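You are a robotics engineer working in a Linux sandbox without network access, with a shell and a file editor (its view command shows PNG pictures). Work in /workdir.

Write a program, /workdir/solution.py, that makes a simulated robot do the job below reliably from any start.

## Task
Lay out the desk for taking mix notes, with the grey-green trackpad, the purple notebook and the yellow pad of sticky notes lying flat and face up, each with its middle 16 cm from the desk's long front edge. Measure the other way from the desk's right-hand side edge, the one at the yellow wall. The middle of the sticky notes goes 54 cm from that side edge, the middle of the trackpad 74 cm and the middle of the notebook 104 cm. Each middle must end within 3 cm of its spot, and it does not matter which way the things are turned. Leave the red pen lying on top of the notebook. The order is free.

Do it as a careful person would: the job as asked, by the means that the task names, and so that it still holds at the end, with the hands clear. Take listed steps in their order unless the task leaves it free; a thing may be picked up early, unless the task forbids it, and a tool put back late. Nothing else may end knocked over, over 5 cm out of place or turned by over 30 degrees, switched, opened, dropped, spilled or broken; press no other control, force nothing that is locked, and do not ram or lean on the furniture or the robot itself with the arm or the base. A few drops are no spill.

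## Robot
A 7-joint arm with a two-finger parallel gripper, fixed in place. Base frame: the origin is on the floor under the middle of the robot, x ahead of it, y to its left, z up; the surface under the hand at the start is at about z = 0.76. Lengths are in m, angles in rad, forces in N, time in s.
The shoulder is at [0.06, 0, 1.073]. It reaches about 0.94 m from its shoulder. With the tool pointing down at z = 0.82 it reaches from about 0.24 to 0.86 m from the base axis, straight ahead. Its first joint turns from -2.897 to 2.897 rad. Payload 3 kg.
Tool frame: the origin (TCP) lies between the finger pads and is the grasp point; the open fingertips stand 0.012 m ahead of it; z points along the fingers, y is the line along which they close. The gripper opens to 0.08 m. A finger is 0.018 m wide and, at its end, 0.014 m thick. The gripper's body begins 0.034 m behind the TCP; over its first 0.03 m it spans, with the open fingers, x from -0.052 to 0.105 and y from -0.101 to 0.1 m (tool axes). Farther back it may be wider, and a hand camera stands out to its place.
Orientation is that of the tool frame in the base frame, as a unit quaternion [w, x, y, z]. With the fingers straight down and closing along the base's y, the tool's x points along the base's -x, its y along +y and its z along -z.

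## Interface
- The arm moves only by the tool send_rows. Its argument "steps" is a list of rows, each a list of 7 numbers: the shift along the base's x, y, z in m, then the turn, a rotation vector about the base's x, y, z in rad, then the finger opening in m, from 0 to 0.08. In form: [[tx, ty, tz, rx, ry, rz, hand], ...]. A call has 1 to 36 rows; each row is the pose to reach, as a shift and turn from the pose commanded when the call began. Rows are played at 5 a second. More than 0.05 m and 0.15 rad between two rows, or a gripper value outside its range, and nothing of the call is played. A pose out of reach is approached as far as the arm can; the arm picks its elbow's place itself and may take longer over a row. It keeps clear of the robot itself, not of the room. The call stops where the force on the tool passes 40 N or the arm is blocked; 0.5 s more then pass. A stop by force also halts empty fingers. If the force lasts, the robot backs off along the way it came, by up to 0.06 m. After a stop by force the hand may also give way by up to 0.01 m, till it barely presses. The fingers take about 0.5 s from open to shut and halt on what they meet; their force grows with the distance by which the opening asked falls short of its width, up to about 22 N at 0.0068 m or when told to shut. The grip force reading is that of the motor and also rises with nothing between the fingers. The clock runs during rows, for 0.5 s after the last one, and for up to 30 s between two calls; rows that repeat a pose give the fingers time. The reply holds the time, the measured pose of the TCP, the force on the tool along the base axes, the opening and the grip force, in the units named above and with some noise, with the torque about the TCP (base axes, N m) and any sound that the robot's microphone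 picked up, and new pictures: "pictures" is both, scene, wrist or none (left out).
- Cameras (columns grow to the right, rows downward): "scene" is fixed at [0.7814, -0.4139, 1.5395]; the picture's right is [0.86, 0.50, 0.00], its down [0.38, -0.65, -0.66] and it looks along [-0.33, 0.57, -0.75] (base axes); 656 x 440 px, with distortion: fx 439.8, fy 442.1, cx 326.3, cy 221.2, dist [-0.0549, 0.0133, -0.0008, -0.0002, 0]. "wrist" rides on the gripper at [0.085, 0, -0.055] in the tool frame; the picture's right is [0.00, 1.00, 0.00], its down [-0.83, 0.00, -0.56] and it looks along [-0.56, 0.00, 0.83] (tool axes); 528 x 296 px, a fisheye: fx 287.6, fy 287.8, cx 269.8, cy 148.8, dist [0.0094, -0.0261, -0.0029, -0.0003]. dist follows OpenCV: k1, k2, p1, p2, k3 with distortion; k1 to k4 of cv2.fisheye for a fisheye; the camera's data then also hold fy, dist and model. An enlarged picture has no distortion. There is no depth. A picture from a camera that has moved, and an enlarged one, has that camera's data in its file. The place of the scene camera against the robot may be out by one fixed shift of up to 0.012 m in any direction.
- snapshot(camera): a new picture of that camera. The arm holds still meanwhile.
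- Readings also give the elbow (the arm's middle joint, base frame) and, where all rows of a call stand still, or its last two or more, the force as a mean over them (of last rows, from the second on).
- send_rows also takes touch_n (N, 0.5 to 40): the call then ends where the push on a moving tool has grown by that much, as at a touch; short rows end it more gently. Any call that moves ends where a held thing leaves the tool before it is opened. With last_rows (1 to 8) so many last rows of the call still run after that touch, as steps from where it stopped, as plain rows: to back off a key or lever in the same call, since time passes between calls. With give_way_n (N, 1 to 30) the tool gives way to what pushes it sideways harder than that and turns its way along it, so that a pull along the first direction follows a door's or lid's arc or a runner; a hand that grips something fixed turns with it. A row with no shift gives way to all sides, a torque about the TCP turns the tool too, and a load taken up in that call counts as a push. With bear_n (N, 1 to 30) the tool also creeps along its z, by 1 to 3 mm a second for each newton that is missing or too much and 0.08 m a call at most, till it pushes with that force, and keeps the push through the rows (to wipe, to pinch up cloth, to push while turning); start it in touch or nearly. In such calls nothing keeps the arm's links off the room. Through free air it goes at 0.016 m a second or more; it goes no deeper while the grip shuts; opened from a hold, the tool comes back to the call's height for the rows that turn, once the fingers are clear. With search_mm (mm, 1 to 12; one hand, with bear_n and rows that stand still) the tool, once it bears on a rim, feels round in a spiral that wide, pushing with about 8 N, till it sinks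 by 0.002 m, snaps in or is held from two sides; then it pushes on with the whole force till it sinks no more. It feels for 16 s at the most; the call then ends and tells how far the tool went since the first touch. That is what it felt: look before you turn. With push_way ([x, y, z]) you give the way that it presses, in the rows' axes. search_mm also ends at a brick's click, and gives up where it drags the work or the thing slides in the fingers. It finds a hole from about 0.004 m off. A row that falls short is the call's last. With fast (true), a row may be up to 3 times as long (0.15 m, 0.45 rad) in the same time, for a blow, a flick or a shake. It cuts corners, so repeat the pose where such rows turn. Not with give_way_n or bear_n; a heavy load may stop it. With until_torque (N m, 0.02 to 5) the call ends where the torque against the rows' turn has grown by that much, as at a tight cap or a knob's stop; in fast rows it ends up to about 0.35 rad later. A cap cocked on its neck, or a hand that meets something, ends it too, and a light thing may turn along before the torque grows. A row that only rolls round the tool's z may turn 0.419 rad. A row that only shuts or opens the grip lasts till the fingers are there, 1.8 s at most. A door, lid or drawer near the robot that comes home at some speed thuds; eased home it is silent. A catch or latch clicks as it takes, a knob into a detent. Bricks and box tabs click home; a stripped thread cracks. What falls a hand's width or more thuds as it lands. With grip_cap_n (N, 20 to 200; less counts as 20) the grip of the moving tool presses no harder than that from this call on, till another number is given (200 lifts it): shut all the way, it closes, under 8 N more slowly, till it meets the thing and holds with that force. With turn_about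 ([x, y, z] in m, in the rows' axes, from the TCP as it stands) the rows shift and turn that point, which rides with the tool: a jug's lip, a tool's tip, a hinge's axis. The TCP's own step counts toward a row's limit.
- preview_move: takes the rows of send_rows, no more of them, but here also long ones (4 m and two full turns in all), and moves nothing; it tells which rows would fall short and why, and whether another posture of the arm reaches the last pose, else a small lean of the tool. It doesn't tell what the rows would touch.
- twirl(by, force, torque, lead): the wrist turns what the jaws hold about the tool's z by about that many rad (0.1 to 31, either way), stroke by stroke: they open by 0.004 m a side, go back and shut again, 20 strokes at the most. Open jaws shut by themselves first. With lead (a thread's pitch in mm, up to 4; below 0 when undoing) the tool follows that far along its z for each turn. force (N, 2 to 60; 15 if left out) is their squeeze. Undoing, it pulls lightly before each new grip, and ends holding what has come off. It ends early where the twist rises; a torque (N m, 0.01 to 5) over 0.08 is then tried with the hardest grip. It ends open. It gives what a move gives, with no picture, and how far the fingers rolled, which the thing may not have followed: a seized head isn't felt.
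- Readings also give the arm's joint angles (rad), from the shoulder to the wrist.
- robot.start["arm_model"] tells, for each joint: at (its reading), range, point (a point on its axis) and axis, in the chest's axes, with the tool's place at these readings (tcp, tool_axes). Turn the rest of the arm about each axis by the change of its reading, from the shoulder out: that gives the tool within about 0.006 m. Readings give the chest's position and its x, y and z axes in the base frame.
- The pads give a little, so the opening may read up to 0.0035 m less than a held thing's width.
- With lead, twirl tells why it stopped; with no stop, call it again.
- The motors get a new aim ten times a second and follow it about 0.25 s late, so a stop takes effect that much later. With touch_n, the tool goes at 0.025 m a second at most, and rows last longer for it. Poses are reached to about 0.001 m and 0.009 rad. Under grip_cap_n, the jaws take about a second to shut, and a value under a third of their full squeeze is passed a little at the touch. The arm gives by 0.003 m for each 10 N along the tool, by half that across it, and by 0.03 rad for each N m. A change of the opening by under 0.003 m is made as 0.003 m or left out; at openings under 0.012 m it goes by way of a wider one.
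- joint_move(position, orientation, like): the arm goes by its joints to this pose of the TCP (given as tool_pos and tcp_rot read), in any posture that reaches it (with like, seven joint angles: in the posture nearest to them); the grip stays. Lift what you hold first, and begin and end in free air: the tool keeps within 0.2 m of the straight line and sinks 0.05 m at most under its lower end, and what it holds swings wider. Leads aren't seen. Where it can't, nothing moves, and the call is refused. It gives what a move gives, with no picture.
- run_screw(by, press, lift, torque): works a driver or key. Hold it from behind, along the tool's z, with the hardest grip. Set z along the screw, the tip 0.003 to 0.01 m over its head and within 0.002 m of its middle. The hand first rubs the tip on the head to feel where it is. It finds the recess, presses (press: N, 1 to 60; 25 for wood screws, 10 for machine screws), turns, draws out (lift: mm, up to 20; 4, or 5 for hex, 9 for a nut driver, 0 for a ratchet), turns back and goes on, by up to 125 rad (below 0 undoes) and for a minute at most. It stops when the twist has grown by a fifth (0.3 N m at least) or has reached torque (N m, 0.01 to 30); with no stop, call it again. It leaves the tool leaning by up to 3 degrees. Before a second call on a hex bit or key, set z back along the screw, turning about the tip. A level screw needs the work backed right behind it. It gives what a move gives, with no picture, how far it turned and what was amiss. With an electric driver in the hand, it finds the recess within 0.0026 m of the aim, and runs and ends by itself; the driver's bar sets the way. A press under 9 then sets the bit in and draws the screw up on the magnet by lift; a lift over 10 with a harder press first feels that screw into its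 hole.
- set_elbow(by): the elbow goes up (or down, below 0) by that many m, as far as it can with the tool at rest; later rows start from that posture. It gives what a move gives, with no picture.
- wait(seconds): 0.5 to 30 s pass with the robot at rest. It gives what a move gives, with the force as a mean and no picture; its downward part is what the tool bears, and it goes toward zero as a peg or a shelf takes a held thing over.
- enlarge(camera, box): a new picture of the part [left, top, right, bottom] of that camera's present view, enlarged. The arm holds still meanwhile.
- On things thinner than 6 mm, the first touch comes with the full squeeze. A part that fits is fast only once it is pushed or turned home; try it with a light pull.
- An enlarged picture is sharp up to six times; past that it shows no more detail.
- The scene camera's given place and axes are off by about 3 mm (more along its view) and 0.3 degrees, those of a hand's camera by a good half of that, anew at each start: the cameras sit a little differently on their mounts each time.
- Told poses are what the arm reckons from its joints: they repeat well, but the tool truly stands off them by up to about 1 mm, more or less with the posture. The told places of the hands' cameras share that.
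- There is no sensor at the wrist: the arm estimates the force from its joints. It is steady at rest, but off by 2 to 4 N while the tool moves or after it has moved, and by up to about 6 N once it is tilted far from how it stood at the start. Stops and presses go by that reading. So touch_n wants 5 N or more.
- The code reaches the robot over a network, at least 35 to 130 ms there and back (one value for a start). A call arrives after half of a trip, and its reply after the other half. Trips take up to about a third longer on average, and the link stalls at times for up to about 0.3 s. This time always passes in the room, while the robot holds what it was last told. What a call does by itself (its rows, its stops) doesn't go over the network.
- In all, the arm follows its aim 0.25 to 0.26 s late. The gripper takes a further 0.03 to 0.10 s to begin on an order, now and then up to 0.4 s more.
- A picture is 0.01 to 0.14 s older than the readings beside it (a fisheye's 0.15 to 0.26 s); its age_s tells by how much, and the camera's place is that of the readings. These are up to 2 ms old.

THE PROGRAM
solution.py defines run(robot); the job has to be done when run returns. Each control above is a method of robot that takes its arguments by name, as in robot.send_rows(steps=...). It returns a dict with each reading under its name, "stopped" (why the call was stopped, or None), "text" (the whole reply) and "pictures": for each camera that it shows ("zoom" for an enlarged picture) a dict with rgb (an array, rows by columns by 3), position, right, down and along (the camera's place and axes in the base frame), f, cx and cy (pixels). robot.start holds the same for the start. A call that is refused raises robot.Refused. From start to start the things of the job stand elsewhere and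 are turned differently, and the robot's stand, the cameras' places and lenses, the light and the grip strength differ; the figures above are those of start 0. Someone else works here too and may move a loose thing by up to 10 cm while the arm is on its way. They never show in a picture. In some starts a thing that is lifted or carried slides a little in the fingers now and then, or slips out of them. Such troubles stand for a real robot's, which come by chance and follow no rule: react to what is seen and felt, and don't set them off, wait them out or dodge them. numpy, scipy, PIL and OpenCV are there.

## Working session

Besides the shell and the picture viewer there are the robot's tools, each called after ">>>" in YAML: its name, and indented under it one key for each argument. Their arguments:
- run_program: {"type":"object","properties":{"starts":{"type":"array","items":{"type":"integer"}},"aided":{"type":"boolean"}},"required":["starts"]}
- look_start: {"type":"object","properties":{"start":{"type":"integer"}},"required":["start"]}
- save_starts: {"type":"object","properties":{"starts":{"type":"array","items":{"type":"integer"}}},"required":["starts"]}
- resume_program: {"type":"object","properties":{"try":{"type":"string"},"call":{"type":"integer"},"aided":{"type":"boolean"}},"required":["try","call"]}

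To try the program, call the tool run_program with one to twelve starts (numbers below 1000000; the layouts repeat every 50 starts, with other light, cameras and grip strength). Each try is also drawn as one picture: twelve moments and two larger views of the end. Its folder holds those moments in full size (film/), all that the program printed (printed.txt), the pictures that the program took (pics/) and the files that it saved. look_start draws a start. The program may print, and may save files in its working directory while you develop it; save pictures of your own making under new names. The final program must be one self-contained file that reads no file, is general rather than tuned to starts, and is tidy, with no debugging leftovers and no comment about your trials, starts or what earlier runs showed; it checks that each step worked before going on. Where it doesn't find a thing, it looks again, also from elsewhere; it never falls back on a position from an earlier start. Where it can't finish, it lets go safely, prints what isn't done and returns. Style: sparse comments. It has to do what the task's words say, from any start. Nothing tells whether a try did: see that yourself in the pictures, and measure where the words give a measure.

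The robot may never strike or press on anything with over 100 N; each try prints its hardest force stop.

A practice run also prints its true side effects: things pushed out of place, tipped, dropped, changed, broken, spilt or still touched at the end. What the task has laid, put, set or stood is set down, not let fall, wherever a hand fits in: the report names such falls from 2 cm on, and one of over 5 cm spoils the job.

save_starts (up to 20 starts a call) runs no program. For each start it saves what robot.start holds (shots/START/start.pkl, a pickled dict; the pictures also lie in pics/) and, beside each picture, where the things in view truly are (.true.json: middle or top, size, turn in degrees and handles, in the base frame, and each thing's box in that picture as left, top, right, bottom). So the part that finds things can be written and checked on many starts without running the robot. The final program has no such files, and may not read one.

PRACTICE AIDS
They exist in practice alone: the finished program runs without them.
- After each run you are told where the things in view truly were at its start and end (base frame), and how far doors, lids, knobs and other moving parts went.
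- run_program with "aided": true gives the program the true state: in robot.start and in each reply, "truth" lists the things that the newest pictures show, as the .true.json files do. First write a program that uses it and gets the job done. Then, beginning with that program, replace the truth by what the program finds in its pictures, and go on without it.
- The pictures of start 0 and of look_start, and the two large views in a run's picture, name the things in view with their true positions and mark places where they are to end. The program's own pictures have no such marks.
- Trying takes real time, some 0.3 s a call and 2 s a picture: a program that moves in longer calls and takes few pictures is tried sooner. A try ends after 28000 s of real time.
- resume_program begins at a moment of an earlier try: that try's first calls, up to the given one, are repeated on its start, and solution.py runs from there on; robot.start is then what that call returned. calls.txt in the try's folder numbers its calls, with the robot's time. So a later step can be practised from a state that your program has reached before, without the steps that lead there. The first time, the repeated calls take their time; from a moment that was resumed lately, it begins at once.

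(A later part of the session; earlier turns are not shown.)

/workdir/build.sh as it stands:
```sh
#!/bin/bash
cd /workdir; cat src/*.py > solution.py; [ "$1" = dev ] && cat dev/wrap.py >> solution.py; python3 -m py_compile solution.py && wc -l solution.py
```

>>> run_program:
  starts: [229,253,262,258,277,284]

```text
start 229: the program ran to its end; ended at 251 s after 147 calls; force stops 0; side effects: none; picture: runs/037_start229/film.png
truly, at the start (base frame, m): trackpad middle [0.788, 0.165, 0.765], turned -90.0 degrees; desk front top [0.52, 0.42, 0.76], turned -90.0 degrees; notebook middle [0.563, 0.706, 0.766], turned -90.0 degrees; pen middle [0.497, 0.276, 0.765], turned -37.0 degrees; sticky notes middle [0.61, -0.08, 0.765], turned -90.0 degrees; keypad enter key middle [0.738, 0.262, 0.767], slid to -0.0 (shut 0.0, open 0.001); keypad full-stop key middle [0.738, 0.281, 0.767], slid to -0.0 (shut 0.0, open 0.001); keypad zero key middle [0.738, 0.308, 0.767], slid to -0.0 (shut 0.0, open 0.001); keypad tab key middle [0.756, 0.263, 0.767], slid to -0.0 (shut 0.0, open 0.001); keypad three key middle [0.756, 0.281, 0.767], slid to -0.0 (shut 0.0, open 0.001); right arrow key middle [0.737, 0.34, 0.767], slid to -0.0 (shut 0.0, open 0.001); keypad two key middle [0.756, 0.299, 0.767], slid to -0.0 (shut 0.0, open 0.001); down arrow key middle [0.737, 0.358, 0.767], slid to -0.0 (shut 0.0, open 0.001); keypad one key middle [0.756, 0.317, 0.767], slid to -0.0 (shut 0.0, open 0.001); keypad equals key middle [0.775, 0.263, 0.768], slid to -0.0 (shut 0.0, open 0.001); left arrow key middle [0.737, 0.376, 0.767], slid to -0.0 (shut 0.0, open 0.001)
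truly, at the end (base frame, m): trackpad middle [0.523, 0.17, 0.765], turned -110.0 degrees; desk front top [0.52, 0.42, 0.76], turned -90.0 degrees; notebook middle [0.523, 0.472, 0.766], turned -90.0 degrees; pen middle [0.521, 0.469, 0.778], turned 0.0 degrees; sticky notes middle [0.52, -0.026, 0.765], turned -90.0 degrees; menu click button middle [0.71, -0.029, 0.776], slid to -0.0 (shut 0.0, open 0.001); main click button middle [0.707, 0.033, 0.776], slid to -0.0 (shut 0.0, open 0.001); trackpad click plate middle [0.522, 0.17, 0.768], slid to -0.0 (shut 0.0, open 0.001); trackball ball middle [0.753, 0.005, 0.795], turned -90.0 degrees; trackball middle [0.748, 0.002, 0.776], turned -88.0 degrees; cassette middle [0.56, -0.29, 0.766], turned -102.0 degrees; cassette middle [0.44, -0.28, 0.766], turned -83.0 degrees; backup drive middle [0.7, -0.325, 0.765], turned -82.0 degrees; treble b key middle [0.893, 0.115, 0.817], turned to -0.0 degrees (shut 0.0, open 3.0); highest c key middle [0.902, 0.094, 0.817], turned to -0.0 degrees (shut 0.0, open 3.0); treble a key middle [0.892, 0.139, 0.817], turned to -0.0 degrees (shut 0.0, open 3.0)
truly, parts that move: keypad enter key slides from 0 (shut) to 1 (open) mm: -0 at the start, -0 to -0 on the way, -0 at the end; keypad full-stop key slides from 0 (shut) to 1 (open) mm: -0 at the start, -0 to -0 on the way, -0 at the end; keypad zero key slides from 0 (shut) to 1 (open) mm: -0 at the start, -0 to -0 on the way, -0 at the end; keypad tab key slides from 0 (shut) to 1 (open) mm: -0 at the start, -0 to -0 on the way, -0 at the end; keypad three key slides from 0 (shut) to 1 (open) mm: -0 at the start, -0 to -0 on the way, -0 at the end; right arrow key slides from 0 (shut) to 1 (open) mm: -0 at the start, -0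 to -0 on the way, -0 at the end; keypad two key slides from 0 (shut) to 1 (open) mm: -0 at the start, -0 to -0 on the way, -0 at the end; down arrow key slides from 0 (shut) to 1 (open) mm: -0 at the start, -0 to -0 on the way, -0 at the end
Trackpad: someone may have moved the sticky notes.
The desk is laid out.

start 253: the program ran to its end; ended at 280 s after 160 calls; force stops 0; side effects: none; picture: runs/037_start253/film.png
truly, at the start (base frame, m): trackpad middle [0.788, 0.165, 0.765], turned -90.0 degrees; desk front top [0.52, 0.42, 0.76], turned -90.0 degrees; notebook middle [0.561, 0.658, 0.766], turned -90.0 degrees; pen middle [0.528, 0.386, 0.765], turned -119.0 degrees; sticky notes middle [0.61, -0.08, 0.765], turned -90.0 degrees
truly, at the end (base frame, m): trackpad middle [0.525, 0.171, 0.765], turned -109.0 degrees; desk front top [0.52, 0.42, 0.76], turned -90.0 degrees; notebook middle [0.523, 0.472, 0.766], turned -90.0 degrees; pen middle [0.528, 0.474, 0.777], turned 180.0 degrees; sticky notes middle [0.522, -0.026, 0.765], turned -90.0 degrees; menu click button middle [0.71, -0.029, 0.776], slid to -0.0 (shut 0.0, open 0.001); main click button middle [0.707, 0.033, 0.776], slid to -0.0 (shut 0.0, open 0.001); trackpad click plate middle [0.523, 0.172, 0.768], slid to -0.0 (shut 0.0, open 0.001); trackball ball middle [0.753, 0.005, 0.795], turned -90.0 degrees; trackball middle [0.748, 0.002, 0.776], turned -88.0 degrees; cassette middle [0.56, -0.29, 0.766], turned -102.0 degrees; cassette middle [0.44, -0.28, 0.766], turned -83.0 degrees; backup drive middle [0.7, -0.325, 0.765], turned -82.0 degrees; treble b key middle [0.893, 0.115, 0.817], turned to -0.0 degrees (shut 0.0, open 3.0); highest c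 key middle [0.902, 0.094, 0.817], turned to -0.0 degrees (shut 0.0, open 3.0); treble a key middle [0.892, 0.139, 0.817], turned to -0.0 degrees (shut 0.0, open 3.0)
truly, parts that move: tape rewind key slides from 0 (shut) to 3 (open) mm: -0 at the start, -0 to -0 on the way, -0 at the end; cassette lid turns from 0 (shut) to 100 (open) degrees: 0.3 at the start, 0.3 to 0.3 on the way, 0.3 at the end; tape play key slides from 0 (shut) to 3 (open) mm: -0 at the start, -0 to -0 on the way, -0 at the end; treble e key turns from 0 (shut) to 3 (open) degrees: -0 at the start, -0 to -0 on the way, -0 at the end; treble d key turns from 0 (shut) to 3 (open) degrees: -0 at the start, -0 to -0 on the way, -0 at the end; treble f key turns from 0 (shut) to 3 (open) degrees: -0 at the start, -0 to -0 on the way, -0 at the end; treble c key turns from 0 (shut) to 3 (open) degrees: -0 at the start, -0 to -0 on the way, -0 at the end; treble g key turns from 0 (shut) to 3 (open) degrees: -0 at the start, -0 to -0 on the way, -0 at the end
Trackpad: someone may have moved the trackpad.
Trackpad: someone may have moved the sticky notes.
The desk is laid out.

start 262: the program ran to its end; ended at 258 s after 156 calls; force stops 0; side effects: none; picture: runs/037_start262/film.png
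truly, at the start (base frame, m): trackpad middle [0.638, -0.405, 0.765], turned -135.0 degrees; desk front top [0.629, -0.035, 0.76], turned -135.0 degrees; notebook middle [0.687, -0.074, 0.766], turned -135.0 degrees; pen middle [0.626, -0.169, 0.765], turned -37.0 degrees; sticky notes middle [0.339, -0.453, 0.765], turned -135.0 degrees; left arrow key middle [0.752, -0.219, 0.767], slid to -0.0 (shut 0.0, open 0.001); second control key middle [0.771, -0.2, 0.767], slid to -0.0 (shut 0.0, open 0.001); down arrow key middle [0.739, -0.232, 0.767], slid to -0.0 (shut 0.0, open 0.001); menu key middle [0.788, -0.182, 0.767], slid to -0.0 (shut 0.0, open 0.001); right arrow key middle [0.726, -0.246, 0.767], slid to -0.0 (shut 0.0, open 0.001); second alt key middle [0.804, -0.166, 0.767], slid to -0.0 (shut 0.0, open 0.001); keypad zero key middle [0.704, -0.268, 0.767], slid to -0.0 (shut 0.0, open 0.001); keypad full-stop key middle [0.685, -0.288, 0.767], slid to -0.0 (shut 0.0, open 0.001); second shift key middle [0.792, -0.204, 0.767], slid to -0.0 (shut 0.0, open 0.001); up arrow key middle [0.752, -0.245, 0.767], slid to -0.0 (shut 0.0, open 0.001); keypad enter key middle [0.672, -0.301, 0.767], slid to -0.0 (shut 0.0, open 0.001)
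truly, at the end (base frame, m): trackpad middle [0.455, -0.21, 0.765], turned -156.0 degrees; desk front top [0.629, -0.035, 0.76], turned -135.0 degrees; notebook middle [0.669, 0.008, 0.766], turned -135.0 degrees; pen middle [0.648, -0.017, 0.777], turned -39.0 degrees; sticky notes middle [0.315, -0.348, 0.765], turned -135.0 degrees; menu click button middle [0.446, -0.487, 0.776], slid to -0.0 (shut 0.0, open 0.001); main click button middle [0.487, -0.441, 0.776], slid to -0.0 (shut 0.0, open 0.001); trackpad click plate middle [0.454, -0.208, 0.768], slid to -0.0 (shut 0.0, open 0.001); trackball ball middle [0.501, -0.493, 0.795], turned -135.0 degrees; trackball middle [0.495, -0.492, 0.776], turned -133.0 degrees; cassette middle [0.078, -0.474, 0.766], turned -128.0 degrees; cassette middle [0.156, -0.566, 0.766], turned -147.0 degrees; backup drive middle [0.23, -0.689, 0.765], turned -127.0 degrees; treble b key middle [0.677, -0.515, 0.817], turned to -0.0 degrees (shut 0.0, open 3.0); highest c key middle [0.669, -0.536, 0.817], turned to -0.0 degrees (shut 0.0, open 3.0); keypad enter key middle [0.688, -0.278, 0.767], slid to -0.0 (shut 0.0, open 0.001)
truly, parts that move: left arrow key slides from 0 (shut) to 1 (open) mm: -0 at the start, -0 to -0 on the way, -0 at the end; second control key slides from 0 (shut) to 1 (open) mm: -0 at the start, -0 to -0 on the way, -0 at the end; down arrow key slides from 0 (shut) to 1 (open) mm: -0 at the start, -0 to -0 on the way, -0 at the end; menu key slides from 0 (shut) to 1 (open) mm: -0 at the start, -0 to -0 on the way, -0 at the end; right arrow key slides from 0 (shut) to 1 (open) mm: -0 at the start, -0 to -0 on the way, -0 at the end; second alt key slides from 0 (shut) to 1 (open) mm: -0 at the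 start, -0 to -0 on the way, -0 at the end; keypad zero key slides from 0 (shut) to 1 (open) mm: -0 at the start, -0 to -0 on the way, -0 at the end; keypad full-stop key slides from 0 (shut) to 1 (open) mm: -0 at the start, -0 to -0 on the way, -0 at the end
Pen: someone may have moved the pen.
Notebook: someone may have moved the notebook.
Pen: it did not arrive in the fingers.
The desk is laid out.

start 258: the program ran to its end; ended at 293 s after 172 calls; force stops 0; side effects: none; picture: runs/037_start258/film.png
truly, at the start (base frame, m): trackpad middle [0.688, 0.426, 0.765], turned -45.0 degrees; desk front top [0.318, 0.417, 0.76], turned -45.0 degrees; notebook middle [0.164, 0.75, 0.766], turned -45.0 degrees; pen middle [0.342, 0.441, 0.765], turned 105.0 degrees; sticky notes middle [0.706, 0.136, 0.765], turned 123.0 degrees; main click button middle [0.724, 0.275, 0.776], slid to -0.0 (shut 0.0, open 0.001)
truly, at the end (base frame, m): trackpad middle [0.501, 0.243, 0.765], turned -66.0 degrees; desk front top [0.318, 0.417, 0.76], turned -45.0 degrees; notebook middle [0.285, 0.453, 0.766], turned -45.0 degrees; pen middle [0.288, 0.451, 0.778], turned 44.0 degrees; sticky notes middle [0.636, 0.099, 0.765], turned 123.0 degrees; menu click button middle [0.771, 0.234, 0.776], slid to -0.0 (shut 0.0, open 0.001); main click button middle [0.725, 0.276, 0.776], slid to -0.0 (shut 0.0, open 0.001); trackpad click plate middle [0.499, 0.242, 0.768], slid to -0.0 (shut 0.0, open 0.001); trackball ball middle [0.778, 0.288, 0.795], turned -46.0 degrees; trackball middle [0.777, 0.283, 0.776], turned -43.0 degrees; cassette middle [0.849, -0.057, 0.766], turned -57.0 degrees; cassette middle [0.757, -0.134, 0.766], turned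 -38.0 degrees; backup drive middle [0.972, 0.018, 0.765], turned -37.0 degrees; treble b key middle [0.797, 0.465, 0.817], turned to -0.0 degrees (shut 0.0, open 3.0); highest c key middle [0.819, 0.456, 0.817], turned to -0.0 degrees (shut 0.0, open 3.0); treble a key middle [0.78, 0.482, 0.817], turned to -0.0 degrees (shut 0.0, open 3.0)
truly, parts that move: main click button slides from 0 (shut) to 1 (open) mm: -0 at the start, -0 to -0 on the way, -0 at the end; cassette lid turns from 0 (shut) to 100 (open) degrees: 0.3 at the start, 0.3 to 0.3 on the way, 0.3 at the end; menu click button slides from 0 (shut) to 1 (open) mm: -0 at the start, -0 to -0 on the way, -0 at the end; tape rewind key slides from 0 (shut) to 3 (open) mm: -0 at the start, -0 to -0 on the way, -0 at the end; treble d key turns from 0 (shut) to 3 (open) degrees: -0 at the start, -0 to -0 on the way, -0 at the end; treble c key turns from 0 (shut) to 3 (open) degrees: -0 at the start, -0 to -0 on the way, -0 at the end; treble e key turns from 0 (shut) to 3 (open) degrees: -0 at the start, -0 to -0 on the way, -0 at the end; alto b key turns from 0 (shut) to 3 (open) degrees: -0 at the start, -0 to -0 on the way, -0 at the end
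Pen: it did not arrive in the fingers.
Notebook: someone may have moved the notebook.
The desk is laid out.

start 277: the program ran to its end; ended at 171 s after 101 calls; force stops 0; side effects: none; picture: runs/037_start277/film.png
truly, at the start (base frame, m): trackpad middle [0.596, 0.162, 0.765], turned -89.0 degrees; desk front top [0.47, 0.37, 0.76], turned -90.0 degrees; notebook middle [0.545, 0.467, 0.766], turned -90.0 degrees; pen middle [0.484, 0.133, 0.765], turned 95.0 degrees; sticky notes middle [0.477, -0.154, 0.765], turned -131.0 degrees; cassette middle [0.39, -0.33, 0.766], turned -83.0 degrees; cassette middle [0.51, -0.34, 0.766], turned -102.0 degrees; menu click button middle [0.66, -0.079, 0.776], slid to -0.0 (shut 0.0, open 0.001); main click button middle [0.657, -0.017, 0.776], slid to -0.0 (shut 0.0, open 0.001); trackball ball middle [0.703, -0.045, 0.795], turned -90.0 degrees; trackball middle [0.698, -0.048, 0.776], turned -88.0 degrees; backup drive middle [0.65, -0.375, 0.765], turned -82.0 degrees; tape rewind key middle [0.358, -0.478, 0.81], slid to -0.0 (shut 0.0, open 0.003); cassette lid middle [0.452, -0.522, 0.815], turned to 0.3 degrees (shut 0.0, open 100.0); tape play key middle [0.358, -0.522, 0.81], slid to -0.0 (shut 0.0, open 0.003); cassette player middle [0.462, -0.522, 0.787], turned -90.0 degrees
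truly, at the end (base frame, m): trackpad middle [0.471, 0.129, 0.765], turned -91.0 degrees; desk front top [0.47, 0.37, 0.76], turned -90.0 degrees; notebook middle [0.467, 0.432, 0.766], turned -90.0 degrees; pen middle [0.468, 0.427, 0.778], turned -180.0 degrees; sticky notes middle [0.473, -0.068, 0.765], turned -132.0 degrees; menu click button middle [0.66, -0.079, 0.776], slid to -0.0 (shut 0.0, open 0.001); main click button middle [0.657, -0.017, 0.776], slid to -0.0 (shut 0.0, open 0.001); trackpad click plate middle [0.469, 0.129, 0.768], slid to -0.0 (shut 0.0, open 0.001); trackball ball middle [0.703, -0.045, 0.795], turned -90.0 degrees; trackball middle [0.698, -0.048, 0.776], turned -88.0 degrees; cassette middle [0.51, -0.34, 0.766], turned -102.0 degrees; cassette middle [0.39, -0.33, 0.766], turned -83.0 degrees; keypad enter key middle [0.688, 0.213, 0.767], slid to -0.0 (shut 0.0, open 0.001); backup drive middle [0.65, -0.375, 0.765], turned -82.0 degrees; keypad tab key middle [0.706, 0.213, 0.767], slid to -0.0 (shut 0.0, open 0.001); treble b key middle [0.843, 0.065, 0.817], turned to -0.0 degrees (shut 0.0, open 3.0)
truly, parts that move: menu click button slides from 0 (shut) to 1 (open) mm: -0 at the start, -0 to -0 on the way, -0 at the end; main click button slides from 0 (shut) to 1 (open) mm: -0 at the start, -0 to -0 on the way, -0 at the end; tape rewind key slides from 0 (shut) to 3 (open) mm: -0 at the start, -0 to -0 on the way, -0 at the end; cassette lid turns from 0 (shut) to 100 (open) degrees: 0.3 at the start, 0.3 to 0.3 on the way, 0.3 at the end; tape play key slides from 0 (shut) to 3 (open) mm: -0 at the start, -0 to -0 on the way, -0 at the end; treble d key turns from 0 (shut) to 3 (open) degrees: -0 at the start,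 -0 to -0 on the way, -0 at the end; treble c key turns from 0 (shut) to 3 (open) degrees: -0 at the start, -0 to -0 on the way, -0 at the end; treble e key turns from 0 (shut) to 3 (open) degrees: -0 at the start, -0 to -0 on the way, -0 at the end
Trackpad: someone may have moved the trackpad.
The desk is laid out.

start 284: the program ran to its end; ended at 258 s after 139 calls; force stops 0; side effects: none; picture: runs/037_start284/film.png
truly, at the start (base frame, m): trackpad middle [0.738, 0.115, 0.765], turned -90.0 degrees; desk front top [0.47, 0.37, 0.76], turned -90.0 degrees; notebook middle [0.537, 0.716, 0.766], turned -90.0 degrees; pen middle [0.415, 0.245, 0.765], turned -55.0 degrees; sticky notes middle [0.56, -0.13, 0.765], turned -90.0 degrees; cassette middle [0.39, -0.33, 0.766], turned -83.0 degrees; cassette middle [0.51, -0.34, 0.766], turned -102.0 degrees; menu click button middle [0.66, -0.079, 0.776], slid to -0.0 (shut 0.0, open 0.001); main click button middle [0.657, -0.017, 0.776], slid to -0.0 (shut 0.0, open 0.001); trackball ball middle [0.703, -0.045, 0.795], turned -90.0 degrees; trackball middle [0.698, -0.048, 0.776], turned -88.0 degrees; tape rewind key middle [0.358, -0.478, 0.81], slid to -0.0 (shut 0.0, open 0.003); backup drive middle [0.65, -0.375, 0.765], turned -82.0 degrees; cassette lid middle [0.452, -0.522, 0.815], turned to 0.3 degrees (shut 0.0, open 100.0)
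truly, at the end (base frame, m): trackpad middle [0.475, 0.117, 0.765], turned -112.0 degrees; desk front top [0.47, 0.37, 0.76], turned -90.0 degrees; notebook middle [0.47, 0.419, 0.766], turned -90.0 degrees; pen middle [0.469, 0.415, 0.778], turned 0.0 degrees; sticky notes middle [0.47, -0.077, 0.765], turned -90.0 degrees; menu click button middle [0.661, -0.08, 0.776], slid to -0.0 (shut 0.0, open 0.001); main click button middle [0.658, -0.018, 0.776], slid to -0.0 (shut 0.0, open 0.001); trackpad click plate middle [0.473, 0.117, 0.768], slid to -0.0 (shut 0.0, open 0.001); trackball ball middle [0.704, -0.046, 0.795], turned -91.0 degrees; trackball middle [0.699, -0.05, 0.776], turned -89.0 degrees; cassette middle [0.51, -0.34, 0.766], turned -102.0 degrees; cassette middle [0.39, -0.33, 0.766], turned -83.0 degrees; backup drive middle [0.65, -0.375, 0.765], turned -82.0 degrees; treble b key middle [0.843, 0.065, 0.817], turned to -0.0 degrees (shut 0.0, open 3.0); highest c key middle [0.852, 0.044, 0.817], turned to -0.0 degrees (shut 0.0, open 3.0); treble a key middle [0.842, 0.089, 0.817], turned to -0.0 degrees (shut 0.0, open 3.0)
truly, parts that move: menu click button slides from 0 (shut) to 1 (open) mm: -0 at the start, -0 to -0 on the way, -0 at the end; main click button slides from 0 (shut) to 1 (open) mm: -0 at the start, -0 to -0 on the way, -0 at the end; tape rewind key slides from 0 (shut) to 3 (open) mm: -0 at the start, -0 to -0 on the way, -0 at the end; cassette lid turns from 0 (shut) to 100 (open) degrees: 0.3 at the start, 0.3 to 0.3 on the way, 0.3 at the end; copy button slides from 0 (shut) to 2 (open) mm: -0 at the start, -0 to -0 on the way, -0 at the end; tape play key slides from 0 (shut) to 3 (open) mm: -0 at the start,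 -0 to -0 on the way, -0 at the end; tape eject key turns from 0 (shut) to 12 (open) degrees: -0 at the start, -0 to -0 on the way, -0 at the end; tape stop key slides from 0 (shut) to 3 (open) mm: -0 at the start, -0 to -0 on the way, -0 at the end
The desk is laid out.
```

```bash
cd /workdir/dev && python brief.py 037; grep -h -A1 "^push trackpad.*g0.0 " ../runs/037*/log.txt | grep lower; grep -h "lower" ../runs/037*/log.txt | awk '{print $2}' | sort -n | tr '\n' ' '; grep -h -B3 -A3 "MOVED? sticky" ../runs/037*/log.txt | cut -c1-160
```

```text
== 037_start229 dr:no ca:pe dr:st pr:tr pu:tr pu:tr pu:tr pu:tr pu:tr {'no': 0.73, 'tr': 1.01, 'st': 1.15, 'pe': 1.25, 'ke': 0.75, 'ba': 1.07} kb [('1.03  0.421', '1')] [('1.059 0.423', '-1')]
      MOVED? sticky notes v41 z0.081 true shift
      Trackpad: someone may have moved the sticky notes.
      The desk is laid out.
== 037_start253 dr:no ca:pe dr:no dr:st pr:tr pr:tr pu:tr pu:tr pu:tr pu:tr pu:tr {'no': 1.03, 'tr': 1.07, 'st': 1.16, 'pe': 1.23, 'ke': 0.89, 'ba': 1.04} kb [('1.027 0.418', '1')] [('1.056 0.42 ', '-1')]
      MOVED? trackpad v29 z0.027 true shift
      Trackpad: someone may have moved the trackpad.
      MOVED? sticky notes v45 z0.081 true shift
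      Trackpad: someone may have moved the sticky notes.
      The desk is laid out.
== 037_start258 dr:no ca:pe ca:pe dr:no dr:no dr:st pr:tr pu:tr pu:tr pu:tr pu:tr {'no': 1.14, 'tr': 1.01, 'st': 1.17, 'pe': 1.3, 'ke': 0.77, 'ba': 1.13} kb [('1.032 0.421', '1')] [('1.054 0.421', '-1')]
      !! hover pen t 65.4 z 0.0299 stopped in row 5: the held thing left the tool; the commanded pose is now the measured one  [-1.1, -0.3, -0.6] []
      Pen: it did not arrive in the fingers.
      MOVED? notebook v25 z0.034 true shift
      Notebook: someone may have moved the notebook.
      The desk is laid out.
== 037_start262 ca:pe dr:no dr:no ca:pe dr:st pr:tr pu:tr pu:tr pu:tr pu:tr {'no': 1.17, 'tr': 1.1, 'st': 1.17, 'pe': 1.23, 'ke': 0.74, 'ba': 1.1} kb [('1.026 0.421', '1')] [('1.05  0.424', '-1')]
      MOVED? pen v9 z0.026 true shift
      Pen: someone may have moved the pen.
      MOVED? notebook v15 z0.034 true shift
      Notebook: someone may have moved the notebook.
      !! hover pen t 97.4 z 0.031 stopped in row 13: the held thing left the tool; the commanded pose is now the measured one  [-1.9, -1.8, -0.1] []
      Pen: it did not arrive in the fingers.
      The desk is laid out.
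== 037_start277 dr:no ca:pe dr:st pu:tr pu:tr pu:tr {'no': 1.12, 'tr': 0.79, 'st': 1.23, 'pe': 1.21, 'ke': 0.73, 'ba': 1.12} kb [('1.024 0.423', '1')] [('1.022 0.421', '1')]
      MOVED? trackpad v28 z0.025 true shift
      Trackpad: someone may have moved the trackpad.
      The desk is laid out.
== 037_start284 dr:no ca:pe dr:st pr:tr pu:tr pu:tr pu:tr pu:tr {'no': 0.61, 'tr': 0.85, 'st': 1.22, 'pe': 1.26, 'ke': 0.67, 'ba': 1.12} kb [('1.03 0.42', '1')] [('1.054 0.422', '-1')]
      The desk is laid out.
   lower 2.5 F[-1.6, -0.6, 2.8] w0.0
   lower 2.2 F[-2.3, -0.2, 4.2] w0.0
   lower 4.0 F[-2.5, -1.8, 5.3] w0.0
   lower 3.4 F[-1.6, -0.5, 7.0] w0.0
   lower 3.4 F[-4.1, 0.2, 5.7] w0.0
-0.4 -0.2 -0.1 0.0 0.1 0.2 0.4 0.4 0.5 0.5 0.6 0.8 0.9 0.9 1.4 1.6 1.6 1.7 1.7 1.8 1.8 1.8 1.9 2.0 2.0 2.1 2.2 2.2 2.2 2.2 2.2 2.4 2.5 2.5 2.5 2.5 2.6 2.7 2.7 2.8 2.9 3.0 3.1 3.3 3.4 3.4 3.4 3.5 3.5 3.6 3.7 4.0 4.9    pushed [1.0, 0.4, 0.0] [ 0.2 -0.  -0.9]
  spot trackpad v40 [0.731 0.182] -20 s1.04 
push trackpad t218 [0.705 0.253]-3->[0.716 0.225] g0.06 lean0.12 yaw-0.35
MOVED? sticky notes v41 z0.081 true shift 
Trackpad: someone may have moved the sticky notes.
  spot sticky notes v42 [0.543 0.157] 90 s1.33 
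  spot trackpad v43 [0.73  0.182] -20 s1.01 
--
   pushed [-0.1, 0.2, -0.7] [-0.4  0.2 -0.1]
  spot trackpad v44 [0.732 0.18 ] -19 s1.15 
push trackpad t243 [0.707 0.251]-3->[0.717 0.225] g0.06 lean0.12 yaw-0.34
MOVED? sticky notes v45 z0.081 true shift 
Trackpad: someone may have moved the sticky notes.
  spot sticky notes v46 [0.541 0.157] -90 s1.29 
  spot trackpad v47 [0.732 0.181] -19 s1.14 
```

```bash
cd /workdir && ./build.sh && grep -n "DEBUG\|truth\|open(\|pickle" solution.py; awk 'length>100' solution.py | wc -l; md5sum solution.py
```

```text
1084 solution.py
0
4759728e10a2f897583a5dd177c38488  solution.py
```

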